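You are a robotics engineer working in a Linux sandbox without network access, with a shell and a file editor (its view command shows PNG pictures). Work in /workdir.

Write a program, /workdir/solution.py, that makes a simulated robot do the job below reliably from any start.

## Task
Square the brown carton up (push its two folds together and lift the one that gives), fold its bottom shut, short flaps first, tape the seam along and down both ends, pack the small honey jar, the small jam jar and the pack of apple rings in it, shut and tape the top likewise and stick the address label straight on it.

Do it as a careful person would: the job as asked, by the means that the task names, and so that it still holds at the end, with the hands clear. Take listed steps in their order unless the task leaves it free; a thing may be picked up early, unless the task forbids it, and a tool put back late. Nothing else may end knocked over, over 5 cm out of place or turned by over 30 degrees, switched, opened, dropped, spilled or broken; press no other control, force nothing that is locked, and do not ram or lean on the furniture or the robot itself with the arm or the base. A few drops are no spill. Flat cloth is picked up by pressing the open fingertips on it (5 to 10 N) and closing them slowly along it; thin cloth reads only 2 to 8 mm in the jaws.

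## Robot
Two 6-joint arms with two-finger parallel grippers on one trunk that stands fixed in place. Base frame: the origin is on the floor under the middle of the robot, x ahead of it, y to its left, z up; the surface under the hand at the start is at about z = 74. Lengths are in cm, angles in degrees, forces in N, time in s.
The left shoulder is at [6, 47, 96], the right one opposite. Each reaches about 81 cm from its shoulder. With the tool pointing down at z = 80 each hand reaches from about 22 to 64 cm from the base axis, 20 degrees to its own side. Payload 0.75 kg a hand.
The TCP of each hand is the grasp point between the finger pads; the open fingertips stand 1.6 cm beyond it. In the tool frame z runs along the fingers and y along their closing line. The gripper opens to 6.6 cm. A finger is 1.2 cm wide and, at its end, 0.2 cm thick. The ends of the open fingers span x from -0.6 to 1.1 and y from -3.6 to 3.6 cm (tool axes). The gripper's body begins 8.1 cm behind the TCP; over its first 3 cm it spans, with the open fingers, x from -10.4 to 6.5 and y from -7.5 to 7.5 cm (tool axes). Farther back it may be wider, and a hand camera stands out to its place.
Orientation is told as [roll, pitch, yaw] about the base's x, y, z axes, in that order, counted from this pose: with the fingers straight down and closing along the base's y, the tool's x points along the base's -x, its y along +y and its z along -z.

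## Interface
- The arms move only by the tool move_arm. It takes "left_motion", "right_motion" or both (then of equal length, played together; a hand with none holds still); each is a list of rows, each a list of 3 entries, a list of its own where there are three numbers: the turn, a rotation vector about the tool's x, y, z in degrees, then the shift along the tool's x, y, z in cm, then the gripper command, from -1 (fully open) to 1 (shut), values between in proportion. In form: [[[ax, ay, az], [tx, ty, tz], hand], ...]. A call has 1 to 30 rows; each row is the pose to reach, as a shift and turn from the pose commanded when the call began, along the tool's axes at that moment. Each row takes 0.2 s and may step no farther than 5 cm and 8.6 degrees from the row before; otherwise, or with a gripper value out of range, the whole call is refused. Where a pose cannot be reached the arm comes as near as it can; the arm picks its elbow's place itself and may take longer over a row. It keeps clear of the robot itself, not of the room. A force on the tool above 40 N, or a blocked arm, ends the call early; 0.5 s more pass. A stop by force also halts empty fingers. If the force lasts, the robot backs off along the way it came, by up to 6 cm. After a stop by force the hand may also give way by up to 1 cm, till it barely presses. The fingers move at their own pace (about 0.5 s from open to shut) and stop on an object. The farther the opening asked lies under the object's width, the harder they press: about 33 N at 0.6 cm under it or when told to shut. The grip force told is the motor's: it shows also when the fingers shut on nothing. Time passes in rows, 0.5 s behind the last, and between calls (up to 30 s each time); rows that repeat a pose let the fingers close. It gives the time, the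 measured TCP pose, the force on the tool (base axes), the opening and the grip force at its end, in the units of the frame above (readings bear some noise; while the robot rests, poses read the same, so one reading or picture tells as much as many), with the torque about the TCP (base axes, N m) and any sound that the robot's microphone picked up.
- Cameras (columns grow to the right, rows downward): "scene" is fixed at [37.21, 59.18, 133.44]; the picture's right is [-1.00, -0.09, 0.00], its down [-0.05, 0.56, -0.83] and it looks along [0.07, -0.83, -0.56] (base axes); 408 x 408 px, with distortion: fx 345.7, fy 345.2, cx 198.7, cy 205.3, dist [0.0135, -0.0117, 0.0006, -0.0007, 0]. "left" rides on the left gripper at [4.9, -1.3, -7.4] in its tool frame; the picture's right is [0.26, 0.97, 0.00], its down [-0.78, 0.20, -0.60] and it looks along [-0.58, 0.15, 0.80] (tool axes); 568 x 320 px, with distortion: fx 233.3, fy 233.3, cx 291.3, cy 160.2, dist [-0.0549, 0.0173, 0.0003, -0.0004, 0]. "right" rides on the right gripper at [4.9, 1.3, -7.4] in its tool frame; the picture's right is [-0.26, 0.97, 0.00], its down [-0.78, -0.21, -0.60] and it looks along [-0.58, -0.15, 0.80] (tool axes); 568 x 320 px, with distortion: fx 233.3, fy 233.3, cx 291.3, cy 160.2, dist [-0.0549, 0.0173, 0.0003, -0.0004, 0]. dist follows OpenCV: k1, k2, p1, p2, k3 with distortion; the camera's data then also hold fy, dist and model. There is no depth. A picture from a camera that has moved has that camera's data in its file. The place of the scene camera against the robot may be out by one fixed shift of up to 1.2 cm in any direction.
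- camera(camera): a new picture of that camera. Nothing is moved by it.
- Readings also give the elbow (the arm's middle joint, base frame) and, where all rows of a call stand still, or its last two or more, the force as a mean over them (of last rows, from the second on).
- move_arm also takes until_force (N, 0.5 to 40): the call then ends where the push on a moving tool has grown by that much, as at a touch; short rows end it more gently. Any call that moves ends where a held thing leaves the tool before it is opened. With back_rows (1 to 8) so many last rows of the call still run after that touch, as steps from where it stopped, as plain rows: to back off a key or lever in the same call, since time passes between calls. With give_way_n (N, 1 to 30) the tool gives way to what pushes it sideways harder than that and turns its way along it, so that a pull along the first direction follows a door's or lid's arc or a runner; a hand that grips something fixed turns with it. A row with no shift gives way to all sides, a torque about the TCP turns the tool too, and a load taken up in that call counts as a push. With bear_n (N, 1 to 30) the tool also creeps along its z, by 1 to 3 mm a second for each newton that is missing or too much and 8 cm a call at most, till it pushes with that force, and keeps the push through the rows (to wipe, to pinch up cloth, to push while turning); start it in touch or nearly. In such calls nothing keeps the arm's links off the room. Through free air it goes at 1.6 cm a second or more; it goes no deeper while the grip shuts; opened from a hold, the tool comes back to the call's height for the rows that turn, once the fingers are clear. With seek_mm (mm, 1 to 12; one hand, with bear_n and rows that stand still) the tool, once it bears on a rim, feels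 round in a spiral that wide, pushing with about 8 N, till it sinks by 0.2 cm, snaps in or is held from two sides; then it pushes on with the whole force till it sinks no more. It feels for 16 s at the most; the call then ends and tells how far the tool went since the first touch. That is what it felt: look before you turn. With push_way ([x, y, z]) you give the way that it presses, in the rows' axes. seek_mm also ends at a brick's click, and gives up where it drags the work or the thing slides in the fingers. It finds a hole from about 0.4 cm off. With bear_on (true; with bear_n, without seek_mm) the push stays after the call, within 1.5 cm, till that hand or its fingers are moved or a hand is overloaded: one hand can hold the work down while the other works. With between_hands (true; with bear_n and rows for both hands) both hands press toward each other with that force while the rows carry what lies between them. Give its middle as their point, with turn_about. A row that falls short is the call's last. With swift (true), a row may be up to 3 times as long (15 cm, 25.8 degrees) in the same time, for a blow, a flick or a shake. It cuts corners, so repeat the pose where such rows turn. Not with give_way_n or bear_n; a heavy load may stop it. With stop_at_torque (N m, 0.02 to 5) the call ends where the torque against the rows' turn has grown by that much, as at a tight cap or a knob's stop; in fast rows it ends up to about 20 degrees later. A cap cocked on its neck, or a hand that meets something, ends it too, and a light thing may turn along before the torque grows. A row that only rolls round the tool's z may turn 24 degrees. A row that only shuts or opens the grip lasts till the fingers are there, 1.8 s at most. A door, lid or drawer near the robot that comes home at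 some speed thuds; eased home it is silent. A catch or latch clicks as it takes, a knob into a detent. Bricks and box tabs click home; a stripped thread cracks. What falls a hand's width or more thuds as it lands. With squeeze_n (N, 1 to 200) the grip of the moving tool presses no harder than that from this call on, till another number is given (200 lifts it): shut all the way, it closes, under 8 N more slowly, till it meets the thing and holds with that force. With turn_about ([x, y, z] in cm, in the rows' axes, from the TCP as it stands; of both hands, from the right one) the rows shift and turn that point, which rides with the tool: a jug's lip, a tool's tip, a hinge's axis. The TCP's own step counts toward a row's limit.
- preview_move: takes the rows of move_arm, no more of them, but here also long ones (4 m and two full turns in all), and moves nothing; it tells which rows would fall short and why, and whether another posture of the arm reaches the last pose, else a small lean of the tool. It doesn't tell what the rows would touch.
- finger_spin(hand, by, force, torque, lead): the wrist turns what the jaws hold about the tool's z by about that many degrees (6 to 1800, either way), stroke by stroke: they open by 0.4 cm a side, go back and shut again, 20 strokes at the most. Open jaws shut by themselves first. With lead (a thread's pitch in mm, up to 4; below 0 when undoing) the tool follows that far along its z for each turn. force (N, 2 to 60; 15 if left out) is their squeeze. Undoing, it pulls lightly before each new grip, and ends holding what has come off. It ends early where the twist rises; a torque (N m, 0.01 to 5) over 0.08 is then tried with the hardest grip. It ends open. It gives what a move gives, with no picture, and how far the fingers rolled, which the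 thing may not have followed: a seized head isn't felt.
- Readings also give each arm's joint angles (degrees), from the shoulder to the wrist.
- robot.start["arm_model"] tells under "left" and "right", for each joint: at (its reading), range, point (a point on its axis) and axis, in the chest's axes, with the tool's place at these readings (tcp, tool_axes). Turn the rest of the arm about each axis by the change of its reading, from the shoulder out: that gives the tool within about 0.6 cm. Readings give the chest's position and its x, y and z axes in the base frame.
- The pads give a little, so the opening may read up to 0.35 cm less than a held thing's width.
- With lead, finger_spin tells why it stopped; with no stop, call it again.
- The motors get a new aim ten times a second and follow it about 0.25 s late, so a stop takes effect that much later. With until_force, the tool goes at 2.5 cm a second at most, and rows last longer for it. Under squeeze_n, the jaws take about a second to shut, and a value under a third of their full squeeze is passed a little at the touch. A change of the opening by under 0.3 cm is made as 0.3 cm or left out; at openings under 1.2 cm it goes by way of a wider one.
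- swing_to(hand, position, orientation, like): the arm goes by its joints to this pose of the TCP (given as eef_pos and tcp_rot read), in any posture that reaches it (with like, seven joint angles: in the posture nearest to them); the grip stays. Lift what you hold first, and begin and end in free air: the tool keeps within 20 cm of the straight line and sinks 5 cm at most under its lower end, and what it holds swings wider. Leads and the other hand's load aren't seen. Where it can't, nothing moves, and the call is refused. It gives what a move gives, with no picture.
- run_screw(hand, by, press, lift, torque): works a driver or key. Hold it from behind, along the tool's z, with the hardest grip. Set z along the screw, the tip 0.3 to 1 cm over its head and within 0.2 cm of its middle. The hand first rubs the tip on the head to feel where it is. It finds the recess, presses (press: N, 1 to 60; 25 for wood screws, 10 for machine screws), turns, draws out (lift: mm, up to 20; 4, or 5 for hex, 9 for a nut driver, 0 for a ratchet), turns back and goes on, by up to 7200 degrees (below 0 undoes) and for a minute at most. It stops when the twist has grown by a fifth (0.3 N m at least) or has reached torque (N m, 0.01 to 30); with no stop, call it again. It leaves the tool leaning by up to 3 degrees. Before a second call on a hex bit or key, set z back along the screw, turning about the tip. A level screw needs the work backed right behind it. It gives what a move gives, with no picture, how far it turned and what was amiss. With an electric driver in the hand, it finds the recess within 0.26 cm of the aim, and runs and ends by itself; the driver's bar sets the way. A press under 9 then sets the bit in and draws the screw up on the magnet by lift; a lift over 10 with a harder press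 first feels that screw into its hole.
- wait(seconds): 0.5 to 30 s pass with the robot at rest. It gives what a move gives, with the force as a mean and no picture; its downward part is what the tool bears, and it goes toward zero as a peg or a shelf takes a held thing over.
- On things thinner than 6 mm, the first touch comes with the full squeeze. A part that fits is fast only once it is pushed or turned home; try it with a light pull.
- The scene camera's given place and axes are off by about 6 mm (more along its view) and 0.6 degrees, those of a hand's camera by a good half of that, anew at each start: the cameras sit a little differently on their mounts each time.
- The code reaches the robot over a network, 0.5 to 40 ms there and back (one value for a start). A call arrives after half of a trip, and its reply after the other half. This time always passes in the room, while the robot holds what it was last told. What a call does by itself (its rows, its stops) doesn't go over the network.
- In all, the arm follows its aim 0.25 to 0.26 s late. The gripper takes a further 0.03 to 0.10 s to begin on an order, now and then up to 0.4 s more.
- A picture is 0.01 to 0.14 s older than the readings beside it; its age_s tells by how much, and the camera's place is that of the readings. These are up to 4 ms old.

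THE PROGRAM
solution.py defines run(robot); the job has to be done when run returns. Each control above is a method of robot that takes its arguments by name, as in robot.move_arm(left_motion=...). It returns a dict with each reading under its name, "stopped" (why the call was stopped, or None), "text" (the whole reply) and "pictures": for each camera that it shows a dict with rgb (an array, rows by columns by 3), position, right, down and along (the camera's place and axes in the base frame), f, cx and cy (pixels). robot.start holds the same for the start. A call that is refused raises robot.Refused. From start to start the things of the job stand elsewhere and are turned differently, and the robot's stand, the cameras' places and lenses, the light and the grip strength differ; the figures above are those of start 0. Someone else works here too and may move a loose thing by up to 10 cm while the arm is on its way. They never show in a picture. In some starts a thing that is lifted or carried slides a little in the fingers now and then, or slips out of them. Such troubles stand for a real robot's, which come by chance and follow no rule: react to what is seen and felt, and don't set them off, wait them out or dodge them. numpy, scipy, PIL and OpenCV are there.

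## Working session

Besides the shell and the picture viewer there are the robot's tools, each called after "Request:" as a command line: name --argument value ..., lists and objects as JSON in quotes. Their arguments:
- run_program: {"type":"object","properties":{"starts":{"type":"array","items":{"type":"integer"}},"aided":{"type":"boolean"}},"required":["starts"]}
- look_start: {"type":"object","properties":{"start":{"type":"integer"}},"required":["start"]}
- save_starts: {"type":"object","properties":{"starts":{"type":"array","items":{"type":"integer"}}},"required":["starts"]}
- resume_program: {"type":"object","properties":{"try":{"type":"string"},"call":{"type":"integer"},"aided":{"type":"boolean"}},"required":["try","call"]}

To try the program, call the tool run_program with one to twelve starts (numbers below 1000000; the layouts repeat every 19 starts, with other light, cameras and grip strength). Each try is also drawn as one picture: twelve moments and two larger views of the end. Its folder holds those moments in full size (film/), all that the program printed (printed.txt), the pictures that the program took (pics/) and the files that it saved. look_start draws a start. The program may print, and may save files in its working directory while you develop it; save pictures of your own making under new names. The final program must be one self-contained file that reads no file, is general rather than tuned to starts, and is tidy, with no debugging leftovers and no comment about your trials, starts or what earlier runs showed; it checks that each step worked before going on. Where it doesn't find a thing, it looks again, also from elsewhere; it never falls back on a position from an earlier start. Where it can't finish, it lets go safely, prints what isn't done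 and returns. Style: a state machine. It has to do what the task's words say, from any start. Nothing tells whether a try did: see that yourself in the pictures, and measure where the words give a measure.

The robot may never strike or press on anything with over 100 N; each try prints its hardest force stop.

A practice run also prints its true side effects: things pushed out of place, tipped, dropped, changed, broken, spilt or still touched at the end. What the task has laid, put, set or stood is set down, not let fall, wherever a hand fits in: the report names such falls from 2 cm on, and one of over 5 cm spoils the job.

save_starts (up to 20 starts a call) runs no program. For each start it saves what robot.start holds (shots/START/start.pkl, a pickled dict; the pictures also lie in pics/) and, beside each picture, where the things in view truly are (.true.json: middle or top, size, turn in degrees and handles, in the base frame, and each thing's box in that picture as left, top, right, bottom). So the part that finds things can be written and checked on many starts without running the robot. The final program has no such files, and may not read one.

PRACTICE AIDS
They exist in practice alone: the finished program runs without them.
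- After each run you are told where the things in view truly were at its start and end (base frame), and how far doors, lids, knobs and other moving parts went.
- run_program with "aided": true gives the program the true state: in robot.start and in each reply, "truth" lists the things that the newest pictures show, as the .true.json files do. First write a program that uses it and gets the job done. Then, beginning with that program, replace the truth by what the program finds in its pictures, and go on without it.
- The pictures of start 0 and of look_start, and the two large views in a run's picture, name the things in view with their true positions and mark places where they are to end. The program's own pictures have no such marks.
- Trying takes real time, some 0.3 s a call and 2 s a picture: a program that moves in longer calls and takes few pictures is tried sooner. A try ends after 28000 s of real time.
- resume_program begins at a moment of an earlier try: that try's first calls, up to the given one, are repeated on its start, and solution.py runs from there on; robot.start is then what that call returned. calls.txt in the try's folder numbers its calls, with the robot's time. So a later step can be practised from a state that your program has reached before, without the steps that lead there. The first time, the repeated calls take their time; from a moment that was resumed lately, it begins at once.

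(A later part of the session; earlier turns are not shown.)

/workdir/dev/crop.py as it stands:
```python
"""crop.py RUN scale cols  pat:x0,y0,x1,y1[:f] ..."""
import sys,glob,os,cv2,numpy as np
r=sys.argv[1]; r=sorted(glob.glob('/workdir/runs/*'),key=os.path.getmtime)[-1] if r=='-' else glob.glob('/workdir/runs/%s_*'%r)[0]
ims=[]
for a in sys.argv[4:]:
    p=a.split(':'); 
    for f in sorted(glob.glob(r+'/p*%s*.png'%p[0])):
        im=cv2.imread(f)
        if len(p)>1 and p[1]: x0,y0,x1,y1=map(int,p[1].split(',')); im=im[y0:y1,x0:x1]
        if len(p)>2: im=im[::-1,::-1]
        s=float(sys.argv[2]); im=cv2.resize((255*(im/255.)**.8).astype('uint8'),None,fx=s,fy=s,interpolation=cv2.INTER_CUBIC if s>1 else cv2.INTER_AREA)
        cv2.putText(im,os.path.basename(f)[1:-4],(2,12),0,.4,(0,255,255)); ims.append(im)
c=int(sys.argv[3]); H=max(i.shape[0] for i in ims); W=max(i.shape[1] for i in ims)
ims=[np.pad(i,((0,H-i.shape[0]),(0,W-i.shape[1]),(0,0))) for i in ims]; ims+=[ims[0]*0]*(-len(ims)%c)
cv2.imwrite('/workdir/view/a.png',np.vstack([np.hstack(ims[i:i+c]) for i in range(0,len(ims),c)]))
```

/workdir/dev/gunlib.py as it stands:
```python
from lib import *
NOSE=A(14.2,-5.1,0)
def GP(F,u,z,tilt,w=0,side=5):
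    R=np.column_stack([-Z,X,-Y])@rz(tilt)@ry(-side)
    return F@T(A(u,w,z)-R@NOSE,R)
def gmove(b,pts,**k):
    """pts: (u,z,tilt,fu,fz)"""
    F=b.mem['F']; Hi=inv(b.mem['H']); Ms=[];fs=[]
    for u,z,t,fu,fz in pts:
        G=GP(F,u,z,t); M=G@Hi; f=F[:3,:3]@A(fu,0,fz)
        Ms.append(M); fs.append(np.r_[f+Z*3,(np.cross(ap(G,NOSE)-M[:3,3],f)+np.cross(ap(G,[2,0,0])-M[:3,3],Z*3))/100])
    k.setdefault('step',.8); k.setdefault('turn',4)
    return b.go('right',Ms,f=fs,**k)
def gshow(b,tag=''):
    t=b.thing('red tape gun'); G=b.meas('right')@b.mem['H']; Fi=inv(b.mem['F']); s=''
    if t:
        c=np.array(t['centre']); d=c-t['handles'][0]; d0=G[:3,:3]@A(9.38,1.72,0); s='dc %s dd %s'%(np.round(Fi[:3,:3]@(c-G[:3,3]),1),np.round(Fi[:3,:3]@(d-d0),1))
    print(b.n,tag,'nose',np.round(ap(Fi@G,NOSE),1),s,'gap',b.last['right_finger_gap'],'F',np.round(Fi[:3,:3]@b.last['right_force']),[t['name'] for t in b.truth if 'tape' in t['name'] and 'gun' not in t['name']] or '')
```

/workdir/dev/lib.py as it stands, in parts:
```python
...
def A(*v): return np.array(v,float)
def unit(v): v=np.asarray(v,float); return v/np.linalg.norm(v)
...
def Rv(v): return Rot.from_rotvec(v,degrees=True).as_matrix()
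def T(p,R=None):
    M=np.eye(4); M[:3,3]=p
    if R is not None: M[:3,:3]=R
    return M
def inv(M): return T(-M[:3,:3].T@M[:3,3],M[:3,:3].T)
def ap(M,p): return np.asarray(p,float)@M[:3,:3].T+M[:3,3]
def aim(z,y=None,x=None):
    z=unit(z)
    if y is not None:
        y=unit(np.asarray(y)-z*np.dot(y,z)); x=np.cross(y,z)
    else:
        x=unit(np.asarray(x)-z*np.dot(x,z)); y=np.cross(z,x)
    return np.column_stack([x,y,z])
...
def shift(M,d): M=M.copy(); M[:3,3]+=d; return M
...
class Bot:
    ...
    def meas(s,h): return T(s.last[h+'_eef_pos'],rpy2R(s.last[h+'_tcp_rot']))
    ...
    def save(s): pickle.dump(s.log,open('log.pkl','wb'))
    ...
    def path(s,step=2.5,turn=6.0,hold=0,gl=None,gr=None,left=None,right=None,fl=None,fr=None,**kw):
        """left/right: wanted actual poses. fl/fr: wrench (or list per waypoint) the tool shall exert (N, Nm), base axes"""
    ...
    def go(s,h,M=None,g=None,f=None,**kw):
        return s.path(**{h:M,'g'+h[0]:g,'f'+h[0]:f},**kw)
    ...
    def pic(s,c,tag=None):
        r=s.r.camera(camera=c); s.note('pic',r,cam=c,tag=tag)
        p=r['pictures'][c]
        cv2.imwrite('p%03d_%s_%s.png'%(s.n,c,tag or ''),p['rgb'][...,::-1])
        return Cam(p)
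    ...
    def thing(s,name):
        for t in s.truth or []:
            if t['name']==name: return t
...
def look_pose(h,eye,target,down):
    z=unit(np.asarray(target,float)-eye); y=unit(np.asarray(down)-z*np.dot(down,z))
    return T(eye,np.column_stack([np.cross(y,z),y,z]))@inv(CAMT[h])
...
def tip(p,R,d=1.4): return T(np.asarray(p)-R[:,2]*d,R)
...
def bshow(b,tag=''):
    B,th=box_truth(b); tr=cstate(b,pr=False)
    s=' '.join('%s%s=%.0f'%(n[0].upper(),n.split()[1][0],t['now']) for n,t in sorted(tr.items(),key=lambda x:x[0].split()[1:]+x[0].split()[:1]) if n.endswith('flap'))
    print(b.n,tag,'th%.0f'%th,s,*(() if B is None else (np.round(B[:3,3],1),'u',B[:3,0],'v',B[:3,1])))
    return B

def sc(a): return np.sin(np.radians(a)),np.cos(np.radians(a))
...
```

Request:
resume_program --try "038_start18" --call 94 --aided true

```text
start 18: the program ran to its end; ended at 243 s after 24 calls; force stops 0; side effects: parcel back bottom is still touched; parcel front bottom is still touched; parcel gun is still touched; picture: runs/041_start18/film.png
truly, at the start (base frame, cm): brown carton middle [45.4, -8.2, 74.2], turned -89.0 degrees; small honey jar middle [47.6, 20.8, 78.2], turned -74.0 degrees; brown carton inside top [41.2, -8.2, 81.3], turned -89.0 degrees; small jam jar middle [40.6, 18.8, 78.2], turned -74.0 degrees; pack of apple rings middle [33.5, 16.8, 78.3], turned -74.0 degrees; address label middle [57.8, 16.5, 81.5], turned -90.0 degrees; brown carton left bottom flap middle [37.3, -5.2, 74.8], turned to 0.0 degrees (shut 90.0, open 0.0); brown carton front bottom flap middle [37.0, -8.3, 74.2], turned to 0.0 degrees (shut 90.0, open 0.0); brown carton back bottom flap middle [37.1, -22.2, 75.1], turned to 0.0 degrees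 (shut 90.0, open 0.0); brown carton left wall middle [45.3, -5.2, 74.8], turned to 2.0 degrees (shut 90.0, open 0.0); brown carton right bottom flap middle [37.5, -25.3, 74.4], turned to -0.0 degrees (shut 90.0, open 0.0); brown carton back wall middle [45.5, -22.2, 75.1], turned to 178.0 degrees (shut 90.0, open 0.0); farm goods board middle [40.6, 18.8, 74.4], turned -74.0 degrees; brown carton right wall middle [45.5, -25.2, 74.4], turned to 2.0 degrees (shut 90.0, open 0.0); brown carton left top flap middle [53.3, -5.1, 74.8], turned to 0.0 degrees (shut 90.0, open 0.0); brown carton front top flap middle [53.8, -8.1, 74.2], turned to 0.0 degrees (shut 90.0, open 0.0)
truly, at the end (base frame, cm): brown carton middle [34.6, -21.1, 85.9], turned -51.0 degrees; small honey jar middle [47.6, 20.8, 78.2], turned -74.0 degrees; brown carton inside top [40.2, -16.6, 90.1], turned -51.0 degrees; small jam jar middle [40.6, 18.8, 78.2], turned -74.0 degrees; pack of apple rings middle [33.5, 16.8, 78.3], turned -74.0 degrees; address label middle [57.8, 16.5, 81.5], turned -90.0 degrees; brown carton left bottom flap middle [36.0, -11.5, 90.3], turned to 90.0 degrees (shut 90.0, open 0.0); brown carton left wall middle [33.8, -8.7, 85.9], turned to 89.8 degrees (shut 90.0, open 0.0); red tape gun middle [46.6, -23.4, 104.7], turned 155.0 degrees; brown carton front bottom flap middle [37.3, -18.9, 90.7], turned to 90.3 degrees (shut 90.0, open 0.0); brown carton back bottom flap middle [43.0, -14.4, 90.7], turned to 90.3 degrees (shut 90.0, open 0.0); brown carton back wall middle [45.8, -12.1, 85.9], turned to 90.2 degrees (shut 90.0, open 0.0); brown carton right bottom flap middle [44.3, -21.8, 90.3], turned to 90.0 degrees (shut 90.0, open 0.0); brown carton front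 top flap middle [34.6, -21.1, 77.5], turned to 0.9 degrees (shut 90.0, open 0.0); brown carton right wall middle [46.6, -24.6, 85.9], turned to 89.8 degrees (shut 90.0, open 0.0); brown carton right top flap middle [46.5, -24.6, 77.9], turned to 0.0 degrees (shut 90.0, open 0.0)
truly, parts that move: brown carton left bottom flap turns from 90 (shut) to 0 (open) degrees: 0 at the start, 0 to 90 on the way, 90 at the end; brown carton front bottom flap turns from 90 (shut) to 0 (open) degrees: 0 at the start, 0 to 90.3 on the way, 90.3 at the end; brown carton back bottom flap turns from 90 (shut) to 0 (open) degrees: 0 at the start, 0 to 90.4 on the way, 90.3 at the end; brown carton left wall turns from 90 (shut) to 0 (open) degrees: 2 at the start, 2 to 89.8 on the way, 89.8 at the end; brown carton right bottom flap turns from 90 (shut) to 0 (open) degrees: -0 at the start, -0 to 90 on the way, 90 at the end; brown carton back wall turns from 90 (shut) to 0 (open) degrees: 178 at the start, 90.2 to 178 on the way, 90.2 at the end; brown carton right wall turns from 90 (shut) to 0 (open) degrees: 2 at the start, 2 to 89.8 on the way, 89.8 at the end; brown carton left top flap turns from 90 (shut) to 0 (open) degrees: 0 at the start, 0 to 0 on the way, 0 at the end
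95 held th90 Bb=90 Fb=90 Lb=90 Rb=90 Ft=1 Rt=0 [ 40.2 -16.6  85.9] u [ 0.63 -0.78  0.  ] v [ 0. -0. -1.]
[   5.45   22.99  119.26    0.     37.75 -159.55]
hang 51.6 [ 5.84 -1.52  7.37] handle [-2.65 -0.05 -3.04] 2.18
hang 56.4 [ 5.2  -1.61  7.83] handle [-2.25 -0.01 -3.19] 2.18
105 ready nose [16.7 -0.1  3. ] dc [ 0.  -0.2 -0.2] dd [-0.1 -0.2  0. ] gap 2.18 F [-3. -6. -6.] 
hang 54.5 [ 5.4  -1.86  7.58] handle [-2.25  0.01 -2.9 ] 2.18
107 pre nose [13.1 -0.3 -5.5] dc [-0.3 -0.3 -0.3] dd [-0.1 -0.3  0. ] gap 2.18 F [-11.  -8.  -5.] 
108 wall nose [11.7 -0.2 -6.1] dc [-0.2 -0.2 -0.3] dd [ 0.1 -0.2 -0. ] gap 2.18 F [14. 10. -5.] 
111 up nose [10.5  0.2  2.9] dc [-0.  -0.2 -0.3] dd [ 0.1 -0.2 -0. ] gap 2.18 F [ 1.  2. -8.] 
   !! 113 move heard: rip
113 edge nose [ 7.5 -0.2  1.2] dc [-0.2 -0.2 -0.3] dd [-0.5 -0.2 -0. ] gap 2.21 F [ 6.  8. 10.] 
113  th90 Bb=90 Fb=90 Lb=90 Rb=90 Ft=1 Rt=0 [ 40.2 -16.6  85.9] u [ 0.63 -0.78  0.  ] v [ 0. -0. -1.]
   !! 115 move heard: rip, rip
115 top nose [ 2.  -0.4  1.2] dc [-0.1 -0.2 -0.2] dd [-0.5 -0.2  0.1] gap 2.21 F [4. 5. 8.] 
115  th90 Bb=90 Fb=90 Lb=90 Rb=90 Ft=1 Rt=0 [ 40.2 -16.6  85.9] u [ 0.63 -0.78  0.  ] v [ 0. -0. -1.]
```

```bash
cd /workdir; python3 dev/crop.py 041 1.7 3 scene_wall:100,130,408,408 scene_up:100,130,408,408 scene_edge:100,130,408,408 scene_top:100,130,408,408 right_top:100,0,408,278 left_top:130,0,438,278
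```

```text
(no output)
```

View /workdir/view/a.png

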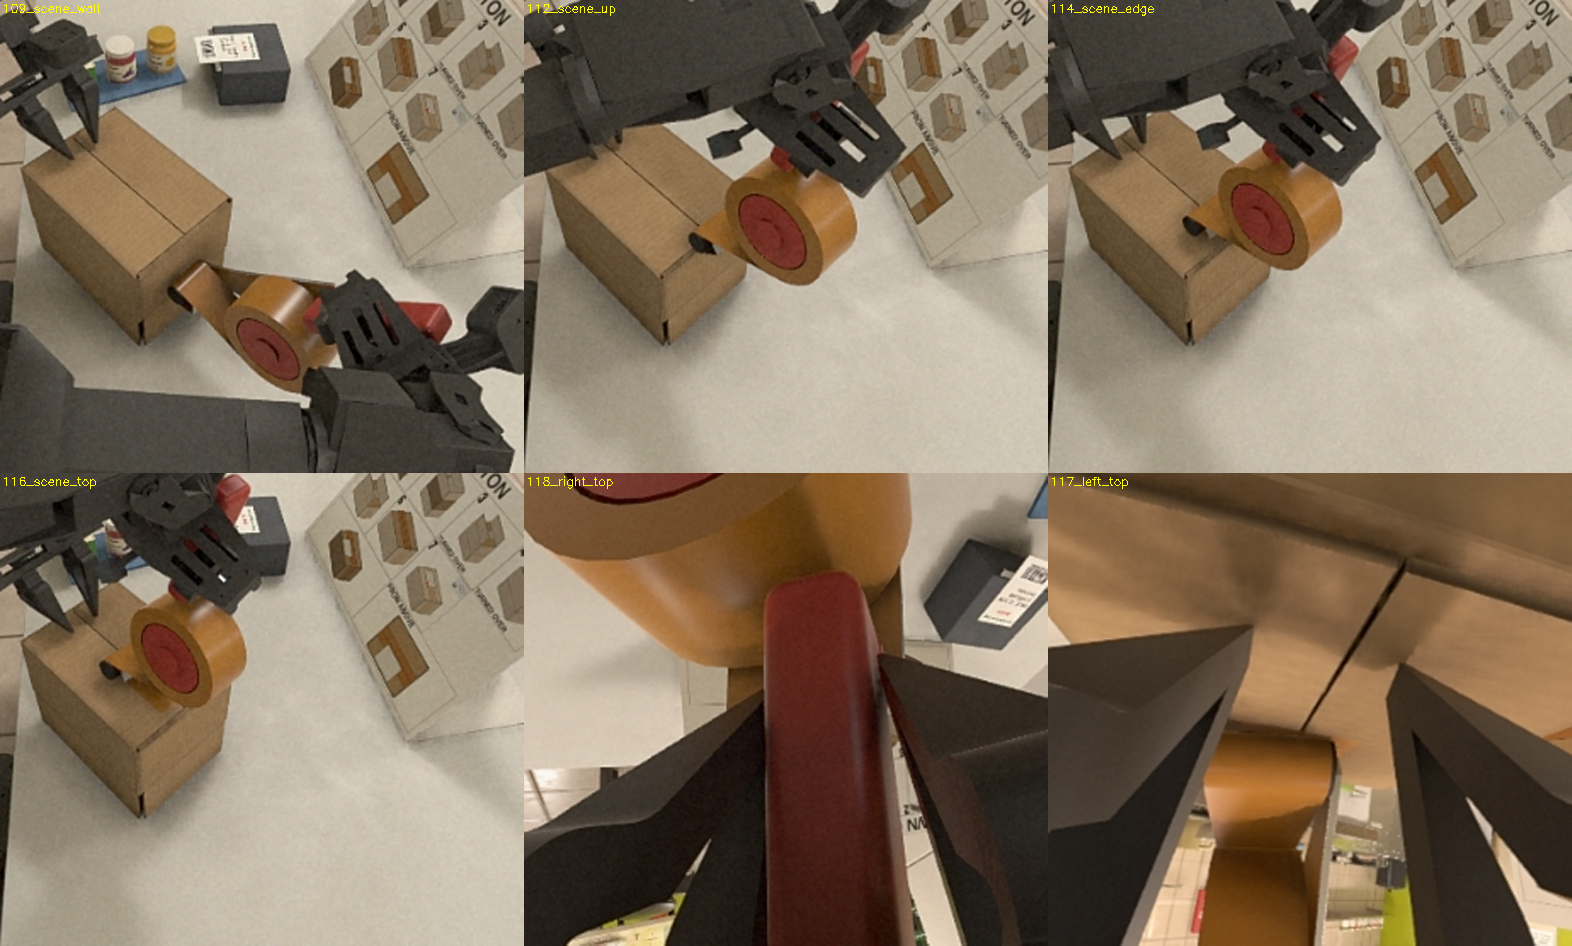

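```bash
cd /workdir; cp solution.py dev/exp_gun.py
cat > solution.py <<'E'
import sys; sys.path.insert(0,'/workdir/dev')
from gunlib import *
def run(robot):
    b=Bot(robot,('041',118))
    try: main(b)
    finally: b.save()
def main(b):
    F=b.mem['F']; RL=F[:3,:3]@aim(unit(A(1,-1,0))-Z,x=-Z); S=lambda z: tip(ap(F,[-2,5.5,z]),RL,1.6)
    b.go('left',shift(b.goal['left'],Z*4),f=0,step=1); b.pic('scene','rel'); bshow(b,'released')
    b.go('left',[S(4),S(1.2)],g=1); b.go('left',S(.6),f=-Z*12,step=.5); bshow(b,'side')
    gmove(b,[(-4,1.5,0,-2,-10),(-9.5,1.5,25,-2,-5)],step=.5); gshow(b,'end'); bshow(b); b.pic('scene','end')
    gmove(b,[(-11.2,1.1,45,-1,-4),(-11.5,0,60,2,-3),(-11.5,-2,65,4,-2),(-11.5,-5,65,4,-2)],step=.5); gshow(b,'down'); bshow(b); b.pic('scene','down'); b.pic('left','down')
    for t in(50,40,30,20):
        gmove(b,[(-10.35-max(1.15,2.3*sc(t)[1]-1.3*sc(t)[0]),-5,t,3,-2)],step=.5); gshow(b,'cut%d'%t)
    b.pic('scene','cut')
    gmove(b,[(-12.5,-7,20,2,-2)],step=.5); gshow(b,'pull')
    gmove(b,[(-16,-6,20,0,0)],step=.5); gshow(b,'off'); bshow(b); b.pic('scene','off')
E
python3 dev/dry.py 041 118
```

```text
dry ok, t=282
```

Request:
resume_program --try "041_start18" --call 118 --aided true

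```text
start 18: the program ran to its end; ended at 283 s after 19 calls; force stops 0; side effects: parcel back bottom is still touched; parcel gun is still touched; picture: runs/042_start18/film.png
truly, at the start (base frame, cm): brown carton middle [45.4, -8.2, 74.2], turned -89.0 degrees; small honey jar middle [47.6, 20.8, 78.2], turned -74.0 degrees; brown carton inside top [41.2, -8.2, 81.3], turned -89.0 degrees; small jam jar middle [40.6, 18.8, 78.2], turned -74.0 degrees; pack of apple rings middle [33.5, 16.8, 78.3], turned -74.0 degrees; address label middle [57.8, 16.5, 81.5], turned -90.0 degrees; brown carton left bottom flap middle [37.3, -5.2, 74.8], turned to 0.0 degrees (shut 90.0, open 0.0); brown carton front bottom flap middle [37.0, -8.3, 74.2], turned to 0.0 degrees (shut 90.0, open 0.0); brown carton back bottom flap middle [37.1, -22.2, 75.1], turned to 0.0 degrees (shut 90.0, open 0.0); brown carton left wall middle [45.3, -5.2, 74.8], turned to 2.0 degrees (shut 90.0, open 0.0); brown carton right bottom flap middle [37.5, -25.3, 74.4], turned to -0.0 degrees (shut 90.0, open 0.0); brown carton back wall middle [45.5, -22.2, 75.1], turned to 178.0 degrees (shut 90.0, open 0.0); farm goods board middle [40.6, 18.8, 74.4], turned -74.0 degrees; brown carton right wall middle [45.5, -25.2, 74.4], turned to 2.0 degrees (shut 90.0, open 0.0); brown carton left top flap middle [53.3, -5.1, 74.8], turned to 0.0 degrees (shut 90.0, open 0.0); brown carton front top flap middle [53.8, -8.1, 74.2], turned to 0.0 degrees (shut 90.0, open 0.0)
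truly, at the end (base frame, cm): brown carton middle [34.5, -21.2, 85.9], turned -51.0 degrees; small honey jar middle [47.6, 20.8, 78.2], turned -74.0 degrees; brown carton inside top [40.1, -16.7, 90.1], turned -51.0 degrees; small jam jar middle [40.6, 18.8, 78.2], turned -74.0 degrees; pack of apple rings middle [33.5, 16.8, 78.3], turned -74.0 degrees; address label middle [57.8, 16.5, 81.5], turned -90.0 degrees; brown carton back bottom flap middle [42.9, -14.4, 90.7], turned to 90.3 degrees (shut 90.0, open 0.0); brown carton left bottom flap middle [36.0, -11.5, 90.3], turned to 90.0 degrees (shut 90.0, open 0.0); brown carton back wall middle [45.7, -12.2, 85.9], turned to 90.1 degrees (shut 90.0, open 0.0); red tape gun middle [29.9, -4.2, 100.1], turned -109.0 degrees; brown carton front bottom flap middle [37.3, -18.9, 90.7], turned to 90.3 degrees (shut 90.0, open 0.0); brown carton right bottom flap middle [44.2, -21.8, 90.3], turned to 90.0 degrees (shut 90.0, open 0.0); brown carton back top flap middle [45.7, -12.2, 77.5], turned to 0.6 degrees (shut 90.0, open 0.0); brown carton right wall middle [46.5, -24.6, 85.9], turned to 89.9 degrees (shut 90.0, open 0.0); brown carton front top flap middle [34.6, -21.1, 77.5], turned to 1.6 degrees (shut 90.0, open 0.0); brown carton right top flap middle [46.5, -24.6, 77.9], turned to 0.0 degrees (shut 90.0, open 0.0)
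truly, parts that move: brown carton left bottom flap turns from 90 (shut) to 0 (open) degrees: 0 at the start, 0 to 90 on the way, 90 at the end; brown carton front bottom flap turns from 90 (shut) to 0 (open) degrees: 0 at the start, 0 to 90.3 on the way, 90.3 at the end; brown carton back bottom flap turns from 90 (shut) to 0 (open) degrees: 0 at the start, 0 to 90.4 on the way, 90.3 at the end; brown carton left wall turns from 90 (shut) to 0 (open) degrees: 2 at the start, 2 to 89.8 on the way, 89.8 at the end; brown carton right bottom flap turns from 90 (shut) to 0 (open) degrees: -0 at the start, -0 to 90 on the way, 90 at the end; brown carton back wall turns from 90 (shut) to 0 (open) degrees: 178 at the start, 90.1 to 178 on the way, 90.1 at the end; brown carton right wall turns from 90 (shut) to 0 (open) degrees: 2 at the start, 2 to 89.9 on the way, 89.9 at the end; brown carton left top flap turns from 90 (shut) to 0 (open) degrees: 0 at the start, 0 to 0 on the way, 0 at the end
120 released th90 Bb=90 Fb=90 Lb=90 Rb=90 Ft=1 Rt=0 [ 40.2 -16.6  85.9] u [ 0.63 -0.78  0.  ] v [ 0. -0. -1.]
122 side th90 Bb=90 Fb=90 Lb=90 Rb=90 Ft=2 Rt=0 [ 40.1 -16.7  85.9] u [ 0.63 -0.78  0.  ] v [ 0. -0. -1.]
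   !! 123 move heard: rip, rip, rip
124 end nose [-10.7  -0.6   0.5] dc [ 0.  -1.2  0.7] dd [-0.2 -2.5  0.6] gap 2.18 F [  7.  -9. -10.] 
124  th90 Bb=90 Fb=90 Lb=90 Rb=90 Ft=1 Rt=0 [ 40.1 -16.7  85.9] u [ 0.63 -0.78  0.  ] v [ 0. -0. -1.]
   !! 127 move heard: snap
127 down nose [-11.   -0.3  -6.1] dc [-0.5 -1.3  0.6] dd [-0.6 -2.5  0.1] gap 2.18 F [-14.  12.  -5.] 
127  th90 Bb=90 Fb=90 Lb=90 Rb=90 Ft=1 Rt=0 [ 40.1 -16.7  85.9] u [ 0.63 -0.78  0.  ] v [-0. -0. -1.]
130 cut50 nose [-11.   -0.5  -6.5] dc [-0.3 -1.1  0.6] dd [-0.6 -2.4  0.2] gap 2.18 F [-13.  11.  -4.] 
131 cut40 nose [-11.3  -0.3  -6.3] dc [-0.3 -1.1  0.7] dd [-0.5 -2.4  0.3] gap 2.18 F [-13.  10.  -2.] 
132 cut30 nose [-12.   -0.2  -5.8] dc [-0.1 -1.   0.6] dd [-0.6 -2.5  0.3] gap 2.21 F [-13.   9.   0.] 
133 cut20 nose [-12.6  -0.   -5.3] dc [-0.1 -1.1  0.5] dd [-0.7 -2.6  0.3] gap 2.24 F [-12.   9.   3.] 
135 pull nose [-12.9   0.1  -7. ] dc [-0.4 -2.   0.8] dd [-1.3 -4.4  1. ] gap 2.31 F [-4.  2.  5.] 
136 off nose [-15.9  -0.1  -6.3] dc [-0.1 -1.4  0.7] dd [-0.7 -3.2  0.7] gap 2.21 F [ 7. -8. -7.] 
136  th90 Bb=90 Fb=90 Lb=90 Rb=90 Bt=1 Ft=2 Rt=0 [ 40.1 -16.7  85.9] u [ 0.63 -0.78  0.  ] v [ 0. -0. -1.]
```

```bash
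cd /workdir; python3 dev/crop.py 042 2.2 3 scene_rel:80,140,310,370 scene_end:80,140,310,370 scene_down:80,140,310,370 scene_cut:80,140,310,370 scene_off:80,140,310,370
```

```text
(no output)
```

View /workdir/view/a.png

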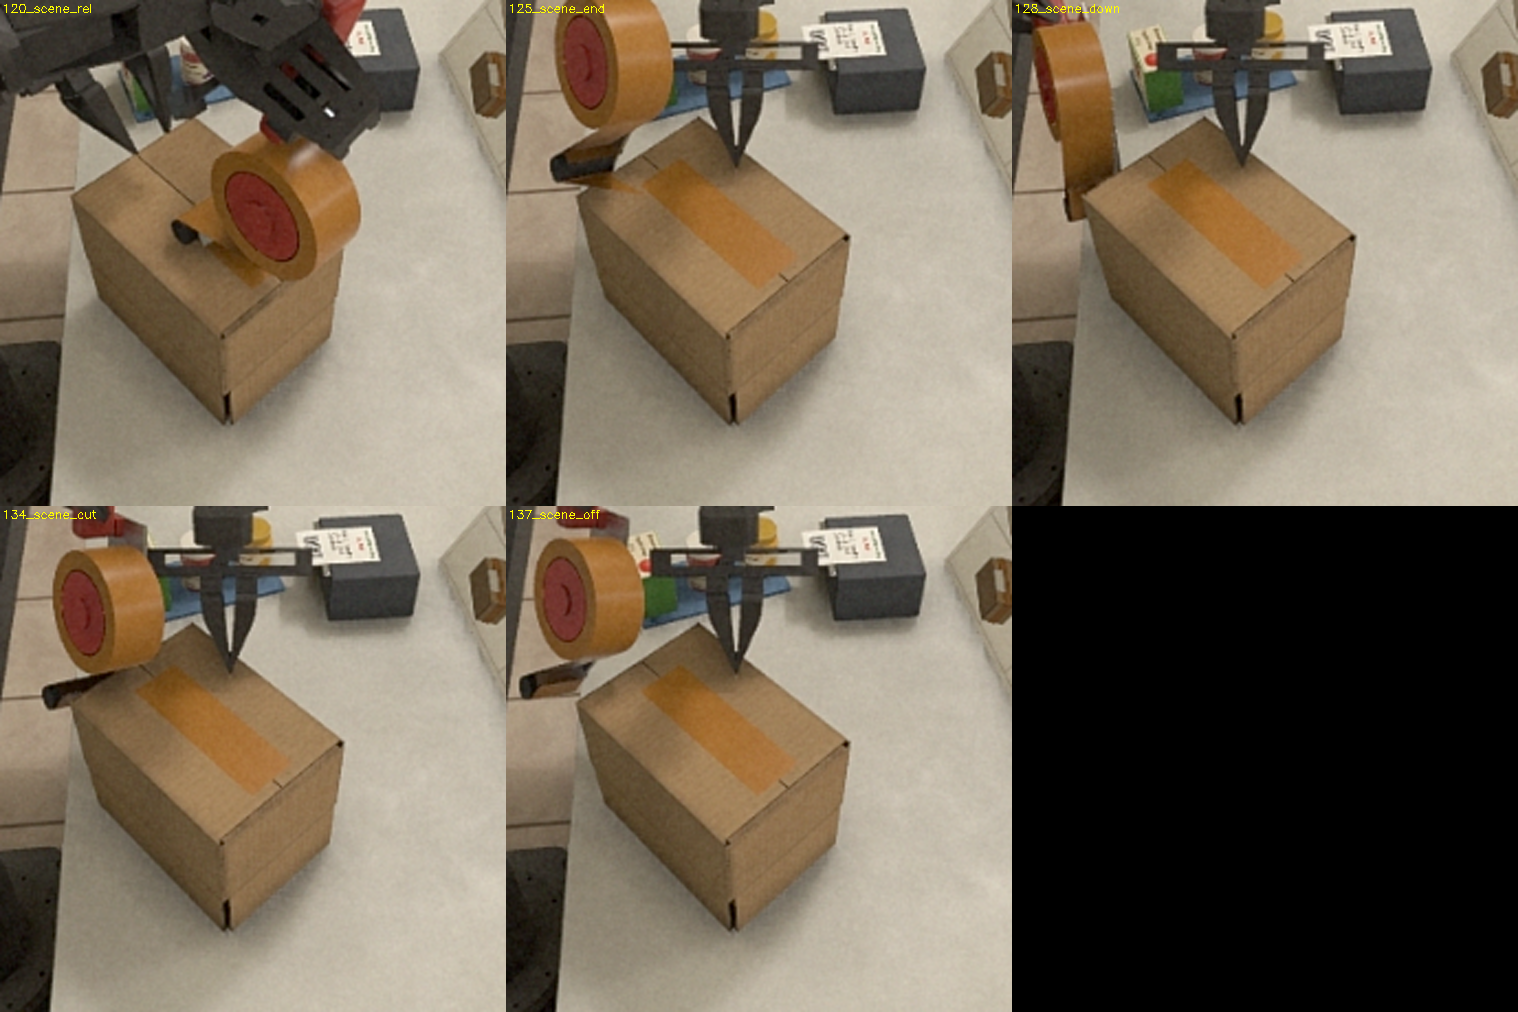

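```bash
cd /workdir; sed -i 's/side=5/side=3/; s/ry(-side)/ry(side)/' dev/gunlib.py
cat > solution.py <<'E'
import sys; sys.path.insert(0,'/workdir/dev')
from gunlib import *
def run(robot):
    b=Bot(robot,('041',106))
    try: main(b)
    finally: b.save()
def main(b):
    F=b.mem['F']; RL=F[:3,:3]@aim(unit(A(1,-1,0))-Z,x=-Z); S=lambda z: tip(ap(F,[-2,5.5,z]),RL,1.6)
    gmove(b,[(14,0,-30,0,0),(13,-4.5,-65,0,0)],step=1.5); gshow(b,'pre')
    gmove(b,[(11.5,-4.5,-65,0,0),(11.5,-4.5,-65,-5,0)],step=.4,hold=3); gshow(b,'wall')
    gmove(b,[(11.5,-2,-65,-5,2),(11.5,.5,-60,-4,2)],step=.5); gshow(b,'up'); b.pic('scene','up')
    gmove(b,[(11.2,1.5,-45,-3,1),(10.3,2,-25,-3,-1),(9,1.5,-10,-3,-7)],step=.5); gshow(b,'edge'); b.pic('scene','edge')
    gmove(b,[(2,1.5,-10,-3,-9)],step=.5); gshow(b,'top')
    b.go('left',shift(b.goal['left'],Z*4),f=0,step=1)
    b.go('left',[S(4),S(1.2)],g=1); b.go('left',S(.6),f=-Z*12,step=.5); bshow(b,'side')
    gmove(b,[(-4,1.5,0,-2,-8),(-9.5,1.5,25,-1,-5)],step=.5); gshow(b,'end'); b.pic('scene','end')
    gmove(b,[(-11,1.2,45,-1,-4),(-11.5,.3,60,2,-3)],step=.5); gshow(b,'corner')
    gmove(b,[(-11.5,-2,70,4,-2),(-11.5,-4.5,70,4,-2)],step=.5); gshow(b,'down'); bshow(b); b.pic('scene','down')
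    for t in(55,45,35,25):
        gmove(b,[(-10.35-max(1.15,2.3*sc(t)[1]-1.3*sc(t)[0]),-5,t,3,-2)],step=.5); gshow(b,'cut%d'%t)
    gmove(b,[(-12.5,-7,25,1,-2)],step=.5); gshow(b,'pull')
    gmove(b,[(-16,-6,20,0,0),(-18,8,0,0,0),(-10,10,0,0,0),(15,10,0,0,0)],step=1.5); gshow(b,'off'); b.pic('scene','off')
    b.go('left',[S(5),shift(S(15),Y*5)],f=0); bshow(b)
    b.go('left',look_pose('left',ap(F,[-24,8,8]),ap(F,[-10,0,-2]),Z)); b.pic('left','near')
E
python3 dev/dry.py 041 106
```

```text
dry ok, t=295
```

Request:
resume_program --try "041_start18" --call 106 --aided true

```text
start 18: the program ran to its end; ended at 296 s after 28 calls; force stops 0; side effects: parcel gun is still touched; picture: runs/043_start18/film.png
truly, at the start (base frame, cm): brown carton middle [45.4, -8.2, 74.2], turned -89.0 degrees; small honey jar middle [47.6, 20.8, 78.2], turned -74.0 degrees; brown carton inside top [41.2, -8.2, 81.3], turned -89.0 degrees; small jam jar middle [40.6, 18.8, 78.2], turned -74.0 degrees; pack of apple rings middle [33.5, 16.8, 78.3], turned -74.0 degrees; address label middle [57.8, 16.5, 81.5], turned -90.0 degrees; brown carton left bottom flap middle [37.3, -5.2, 74.8], turned to 0.0 degrees (shut 90.0, open 0.0); brown carton front bottom flap middle [37.0, -8.3, 74.2], turned to 0.0 degrees (shut 90.0, open 0.0); brown carton back bottom flap middle [37.1, -22.2, 75.1], turned to 0.0 degrees (shut 90.0, open 0.0); brown carton left wall middle [45.3, -5.2, 74.8], turned to 2.0 degrees (shut 90.0, open 0.0); brown carton right bottom flap middle [37.5, -25.3, 74.4], turned to -0.0 degrees (shut 90.0, open 0.0); brown carton back wall middle [45.5, -22.2, 75.1], turned to 178.0 degrees (shut 90.0, open 0.0); farm goods board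 middle [40.6, 18.8, 74.4], turned -74.0 degrees; brown carton right wall middle [45.5, -25.2, 74.4], turned to 2.0 degrees (shut 90.0, open 0.0); brown carton left top flap middle [53.3, -5.1, 74.8], turned to 0.0 degrees (shut 90.0, open 0.0); brown carton front top flap middle [53.8, -8.1, 74.2], turned to 0.0 degrees (shut 90.0, open 0.0)
truly, at the end (base frame, cm): brown carton middle [19.1, 4.5, 85.3], turned -90.0 degrees; small honey jar middle [48.0, 21.4, 78.2], turned -82.0 degrees; brown carton inside top [26.1, 4.4, 89.8], turned -90.0 degrees; small jam jar middle [40.7, 20.3, 78.2], turned -81.0 degrees; pack of apple rings middle [33.4, 19.2, 78.3], turned -81.0 degrees; address label middle [57.8, 16.5, 81.5], turned -90.0 degrees; brown carton back bottom flap middle [30.8, 3.7, 93.3], turned to 41.4 degrees (shut 90.0, open 0.0); brown carton right bottom flap middle [26.2, -2.5, 90.1], turned to 88.4 degrees (shut 90.0, open 0.0); red tape gun middle [49.5, -34.9, 113.8], turned -145.0 degrees; brown carton back wall middle [33.5, 3.7, 85.9], turned to 92.6 degrees (shut 90.0, open 0.0); brown carton front bottom flap middle [21.7, 4.4, 92.4], turned to 52.7 degrees (shut 90.0, open 0.0); brown carton right wall middle [26.2, -6.1, 85.6], turned to 87.4 degrees (shut 90.0, open 0.0); brown carton back top flap middle [33.9, 3.7, 77.5], turned to -0.4 degrees (shut 90.0, open 0.0); brown carton left wall middle [26.4, 14.3, 85.6], turned to 87.4 degrees (shut 90.0, open 0.0); brown carton right top flap middle [26.6, -6.2, 77.6], turned to -0.9 degrees (shut 90.0, open 0.0); brown carton left top flap middle [26.8, 14.1, 77.6], turned to 2.3 degrees (shut 90.0, open 0.0)
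truly, parts that move: brown carton left bottom flap turns from 90 (shut) to 0 (open) degrees: 0 at the start, 0 to 90 on the way, 88.6 at the end; brown carton front bottom flap turns from 90 (shut) to 0 (open) degrees: 0 at the start, 0 to 90.3 on the way, 52.7 at the end; brown carton back bottom flap turns from 90 (shut) to 0 (open) degrees: 0 at the start, 0 to 90.1 on the way, 41.4 at the end; brown carton left wall turns from 90 (shut) to 0 (open) degrees: 2 at the start, 2 to 90.3 on the way, 87.4 at the end; brown carton right bottom flap turns from 90 (shut) to 0 (open) degrees: -0 at the start, -0 to 90 on the way, 88.4 at the end; brown carton back wall turns from 90 (shut) to 0 (open) degrees: 178 at the start, 89.7 to 178 on the way, 92.6 at the end; brown carton right wall turns from 90 (shut) to 0 (open) degrees: 2 at the start, 2 to 90.3 on the way, 87.4 at the end; brown carton left top flap turns from 90 (shut) to 0 (open) degrees: 0 at the start, 0 to 2.3 on the way, 2.3 at the end
107 pre nose [13.1 -0.3 -5.1] dc [-0.5 -0.2 -0.2] dd [-0.  -0.2  0.2] gap 2.18 F [-11.  -7.  -2.] 
108 wall nose [11.9 -0.  -5.5] dc [-0.4 -0.3 -0.3] dd [ 0.  -0.4 -0.1] gap 2.18 F [18.  7. -8.] 
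   !! 109 move heard: rip
109 up nose [11.3 -0.2 -0.2] dc [-0.  -0.3 -0.6] dd [ 0.6 -0.3 -0.6] gap 2.28 F [16.  7. -6.] 
   !! 112 move heard: rip
112 edge nose [ 9.8 -1.  -0.4] dc [ 0.4 -0.2 -0.1] dd [ 1.  -0.2  0.1] gap 2.28 F [ 9.  9. -2.] 
114 top nose [ 5.6 -1.3 -0.7] dc [ 1.6 -0.5  0. ] dd [ 2.6 -0.7  0.7] gap 3.3 F [15. 11. -0.] 
117 side th89 Bb=63 Fb=52 Lb=87 Rb=88 Ft=1 Rt=0 [35.1 -9.5 85.9] u [ 0.36 -0.93  0.  ] v [ 0. -0. -1.]
119 end nose [-9.8 -0.5  0.8] dc [ 1.  -2.3 -0.1] dd [ 0.4 -2.5  0.8] gap 2.28 F [ 7. -7. -6.] 
121 corner nose [-10.8  -0.2   0.2] dc [ 1.  -2.2  0.2] dd [-0.1 -2.   0.5] gap 2.21 F [12. -8. -3.] 
122 down nose [-10.3   0.1  -3. ] dc [ 1.  -2.2  1.3] dd [-0.1 -1.9  1.6] gap 2.45 F [-1.  3.  8.] 
122  th87 Bb=39 Fb=72 Lb=89 Rb=88 Bt=-1 Ft=1 Rt=3 [28.7 -1.8 85.7] u [ 0.14 -0.99  0.  ] v [ 0.03  0.   -1.  ]
   !! 124 move heard: snap
124 cut55 nose [-10.3  -0.1  -4.4] dc [ 1.2 -2.2  1.4] dd [ 0.4 -2.2  2. ] gap 2.58 F [-11.   7.   3.] 
125 cut45 nose [-10.3  -0.1  -5.1] dc [ 1.3 -2.6  1.3] dd [ 0.7 -2.8  2.1] gap 2.55 F [-9.  6.  2.] 
126 cut35 nose [-10.2  -0.1  -5.2] dc [ 1.2 -2.9  0.6] dd [ 0.6 -3.1  1.6] gap 2.41 F [-8.  6.  1.] 
127 cut25 nose [-11.   -0.5  -5.9] dc [ 0.6 -3.3 -0.5] dd [-0.3 -3.4  0.5] gap 2.18 F [-7.  9. -2.] 
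128 pull nose [-11.9  -0.3  -7.3] dc [ 0.6 -3.3 -0.5] dd [-0.2 -3.4  0.5] gap 2.18 F [ 1. -1.  2.] 
130 off nose [14.8 -0.  10.2] dc [-0.  -3.4 -1.3] dd [-0.1 -3.3  0.4] gap 2.18 F [ -5.  -8. -12.] 
132  th87 Bb=41 Fb=53 Lb=89 Rb=88 Bt=-0 Rt=-1 [26.3  4.1 85.6] u [-0.01 -1.    0.  ] v [ 0.04 -0.   -1.  ]
```

```bash
cd /workdir; python3 dev/crop.py 043 3 3 scene_up:140,230,300,370 scene_edge:140,230,300,370 scene_off:60,130,220,270
```

```text
(no output)
```

View /workdir/view/a.png

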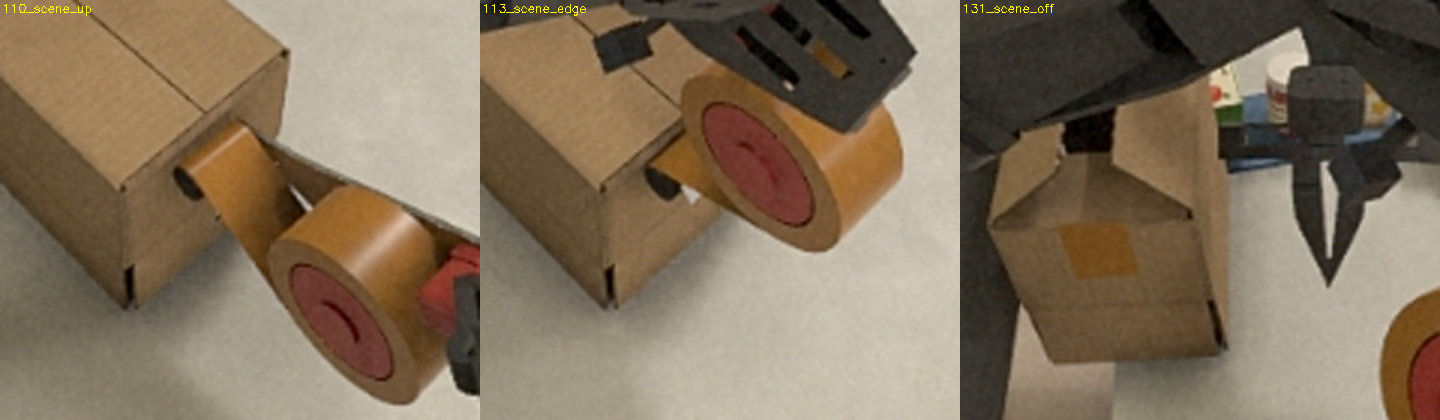

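```bash
cd /workdir; python3 - <<'E'
s=open('dev/gunlib.py').read()
i=s.index('def gshow')
s=s[:i]+'''def gshow(b,tag=''):
    t=b.thing('red tape gun'); G=b.meas('right')@b.mem['H']; Fi=inv(b.mem['F']); s=''
    if t:
        c=np.array(t['centre']); d=unit(c-t['handles'][0]); d0=unit(G[:3,:3]@A(9.38,1.72,0)); r=np.degrees(np.cross(d0,d))
        s='true %s rot %s'%(np.round(ap(Fi,c+Rv(r)@G[:3,:3]@NOSE),1),np.round(G[:3,:3].T@r)[1:])
    print(b.n,tag,'nose',np.round(ap(Fi@G,NOSE),1),s,'gap',b.last['right_finger_gap'])
'''
open('dev/gunlib.py','w').write(s)
s=open('solution.py').read()
i=s.index("    gmove(b,[(11.5,-2,-65,-5,2)"); j=s.index("    gmove(b,[(2,1.5")
s=s[:i]+'''    gmove(b,[(11.5,-2,-60,-4,3),(11.5,0,-50,-3,4)],step=.5); gshow(b,'up')
    for p in((11.3,1.2,-40,-3,4),(10.8,2.2,-30,-3,4),(9.8,2.5,-20,-3,3),(8.5,2.3,-10,-3,0),(8,1.5,-10,-3,-7)):
        gmove(b,[p],step=.5); gshow(b,'edge')
    b.pic('scene','edge')
'''+s[j:]
open('solution.py','w').write(s)
E
python3 dev/dry.py 041 106
```

```text
dry ok, t=298
```

Request:
resume_program --try "041_start18" --call 106 --aided true

```text
start 18: the program ran to its end; ended at 299 s after 30 calls; force stops 0; side effects: parcel gun is still touched; picture: runs/044_start18/film.png
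truly, at the start (base frame, cm): brown carton middle [45.4, -8.2, 74.2], turned -89.0 degrees; small honey jar middle [47.6, 20.8, 78.2], turned -74.0 degrees; brown carton inside top [41.2, -8.2, 81.3], turned -89.0 degrees; small jam jar middle [40.6, 18.8, 78.2], turned -74.0 degrees; pack of apple rings middle [33.5, 16.8, 78.3], turned -74.0 degrees; address label middle [57.8, 16.5, 81.5], turned -90.0 degrees; brown carton left bottom flap middle [37.3, -5.2, 74.8], turned to 0.0 degrees (shut 90.0, open 0.0); brown carton front bottom flap middle [37.0, -8.3, 74.2], turned to 0.0 degrees (shut 90.0, open 0.0); brown carton back bottom flap middle [37.1, -22.2, 75.1], turned to 0.0 degrees (shut 90.0, open 0.0); brown carton left wall middle [45.3, -5.2, 74.8], turned to 2.0 degrees (shut 90.0, open 0.0); brown carton right bottom flap middle [37.5, -25.3, 74.4], turned to -0.0 degrees (shut 90.0, open 0.0); brown carton back wall middle [45.5, -22.2, 75.1], turned to 178.0 degrees (shut 90.0, open 0.0); farm goods board middle [40.6, 18.8, 74.4], turned -74.0 degrees; brown carton right wall middle [45.5, -25.2, 74.4], turned to 2.0 degrees (shut 90.0, open 0.0); brown carton left top flap middle [53.3, -5.1, 74.8], turned to 0.0 degrees (shut 90.0, open 0.0); brown carton front top flap middle [53.8, -8.1, 74.2], turned to 0.0 degrees (shut 90.0, open 0.0)
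truly, at the end (base frame, cm): brown carton middle [34.5, -21.0, 85.9], turned -51.0 degrees; small honey jar middle [47.6, 20.8, 78.2], turned -74.0 degrees; brown carton inside top [40.1, -16.5, 90.1], turned -51.0 degrees; small jam jar middle [40.6, 18.8, 78.2], turned -74.0 degrees; pack of apple rings middle [33.5, 16.8, 78.3], turned -74.0 degrees; address label middle [57.8, 16.5, 81.5], turned -90.0 degrees; red tape gun middle [51.9, -32.9, 114.5], turned 169.0 degrees; brown carton left wall middle [33.7, -8.6, 85.9], turned to 89.8 degrees (shut 90.0, open 0.0); brown carton left bottom flap middle [35.9, -11.3, 90.3], turned to 90.0 degrees (shut 90.0, open 0.0); brown carton back bottom flap middle [42.9, -14.2, 90.7], turned to 90.3 degrees (shut 90.0, open 0.0); brown carton left top flap middle [33.7, -8.6, 77.9], turned to -0.0 degrees (shut 90.0, open 0.0); brown carton front bottom flap middle [37.3, -18.7, 90.7], turned to 90.3 degrees (shut 90.0, open 0.0); brown carton back wall middle [45.7, -12.0, 85.9], turned to 90.2 degrees (shut 90.0, open 0.0); brown carton back top flap middle [45.6, -12.0, 77.5], turned to 1.1 degrees (shut 90.0, open 0.0); brown carton right bottom flap middle [44.3, -21.6, 90.3], turned to 90.0 degrees (shut 90.0, open 0.0); brown carton front top flap middle [34.5, -20.9, 77.5], turned to 1.2 degrees (shut 90.0, open 0.0)
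truly, parts that move: brown carton left bottom flap turns from 90 (shut) to 0 (open) degrees: 0 at the start, 0 to 90 on the way, 90 at the end; brown carton front bottom flap turns from 90 (shut) to 0 (open) degrees: 0 at the start, 0 to 90.4 on the way, 90.3 at the end; brown carton back bottom flap turns from 90 (shut) to 0 (open) degrees: 0 at the start, 0 to 90.3 on the way, 90.3 at the end; brown carton left wall turns from 90 (shut) to 0 (open) degrees: 2 at the start, 2 to 89.8 on the way, 89.8 at the end; brown carton right bottom flap turns from 90 (shut) to 0 (open) degrees: -0 at the start, -0 to 90 on the way, 90 at the end; brown carton back wall turns from 90 (shut) to 0 (open) degrees: 178 at the start, 90.2 to 178 on the way, 90.2 at the end; brown carton right wall turns from 90 (shut) to 0 (open) degrees: 2 at the start, 2 to 89.8 on the way, 89.8 at the end; brown carton left top flap turns from 90 (shut) to 0 (open) degrees: 0 at the start, 0 to 0 on the way, -0 at the end
107 pre nose [13.1 -0.3 -5.1] true [12.6 -0.7 -5. ] rot [-1. -1.] gap 2.18
108 wall nose [11.9 -0.  -5.5] true [11.5 -0.9 -5.9] rot [-2.  1.] gap 2.18
   !! 109 move heard: rip
109 up nose [11.1 -0.1 -0.2] true [11.6 -0.7 -2. ] rot [-2.  5.] gap 2.24
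110 edge nose [10.9  0.1  1.3] true [11.5 -0.5 -0.2] rot [-2.  5.] gap 2.28
111 edge nose [9.7 0.4 2.5] true [10.  -0.3  1.7] rot [-2.  2.] gap 2.21
112 edge nose [8.8 0.2 2.8] true [ 8.7 -0.4  2.3] rot [-2.  0.] gap 2.18
113 edge nose [7.5 0.1 2. ] true [ 7.7 -0.4  1.5] rot [-1.  1.] gap 2.18
   !! 114 move heard: snap, rip
114 edge nose [ 7.2 -0.2  1.5] true [ 6.7 -0.6  1.3] rot [-1. -1.] gap 2.18
   !! 116 move heard: rip, rip
116 top nose [ 1.2 -0.4  1.3] true [ 0.4 -1.1  1.3] rot [-2. -3.] gap 2.21
119 side th90 Bb=90 Fb=90 Lb=90 Rb=90 Ft=1 Rt=0 [ 40.1 -16.7  85.9] u [ 0.62 -0.78  0.  ] v [ 0. -0. -1.]
   !! 120 move heard: rip, rip
   !! 121 move heard: rip, rip
121 end nose [-9.9 -0.4  0.9] true [-9.6 -1.4  1.3] rot [-3.  0.] gap 2.18
123 corner nose [-11.4  -0.5  -0.7] true [-11.5  -1.5  -0.3] rot [-3. -0.] gap 2.18
124 down nose [-11.2  -0.3  -5.5] true [-11.6  -1.1  -5.2] rot [-3. -1.] gap 2.18
124  th90 Bb=90 Fb=90 Lb=90 Rb=90 Ft=1 Rt=0 [ 40.1 -16.7  85.9] u [ 0.62 -0.78  0.  ] v [ 0. -0. -1.]
126 cut55 nose [-11.2  -0.4  -6.4] true [-11.7  -1.2  -6.3] rot [-3. -2.] gap 2.18
127 cut45 nose [-11.3  -0.5  -6.3] true [-11.8  -1.1  -6.2] rot [-2. -2.] gap 2.18
   !! 128 move heard: snap
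128 cut35 nose [-11.7  -0.5  -5.9] true [-12.2  -1.1  -5.8] rot [-2. -2.] gap 2.21
129 cut25 nose [-12.3  -0.3  -5.4] true [-13.1  -1.1  -5.3] rot [-3. -3.] gap 2.21
130 pull nose [-13.7   0.1  -6.7] true [-14.6  -1.   -6.7] rot [-4. -3.] gap 2.21
132 off nose [14.9 -0.   9.9] true [14.3 -1.4  9.7] rot [-4. -2.] gap 2.18
134  th90 Bb=90 Fb=90 Lb=90 Rb=90 Ft=1 Rt=0 [ 40.1 -16.5  85.9] u [ 0.63 -0.78  0.  ] v [-0. -0. -1.]
```

```bash
cd /workdir; cp solution.py dev/exp_tape.py; python3 dev/crop.py 044 2.2 3 scene_edge:80,140,310,370 scene_off:80,140,310,370 left_near:150,0,420,230:f
```

```text
(no output)
```

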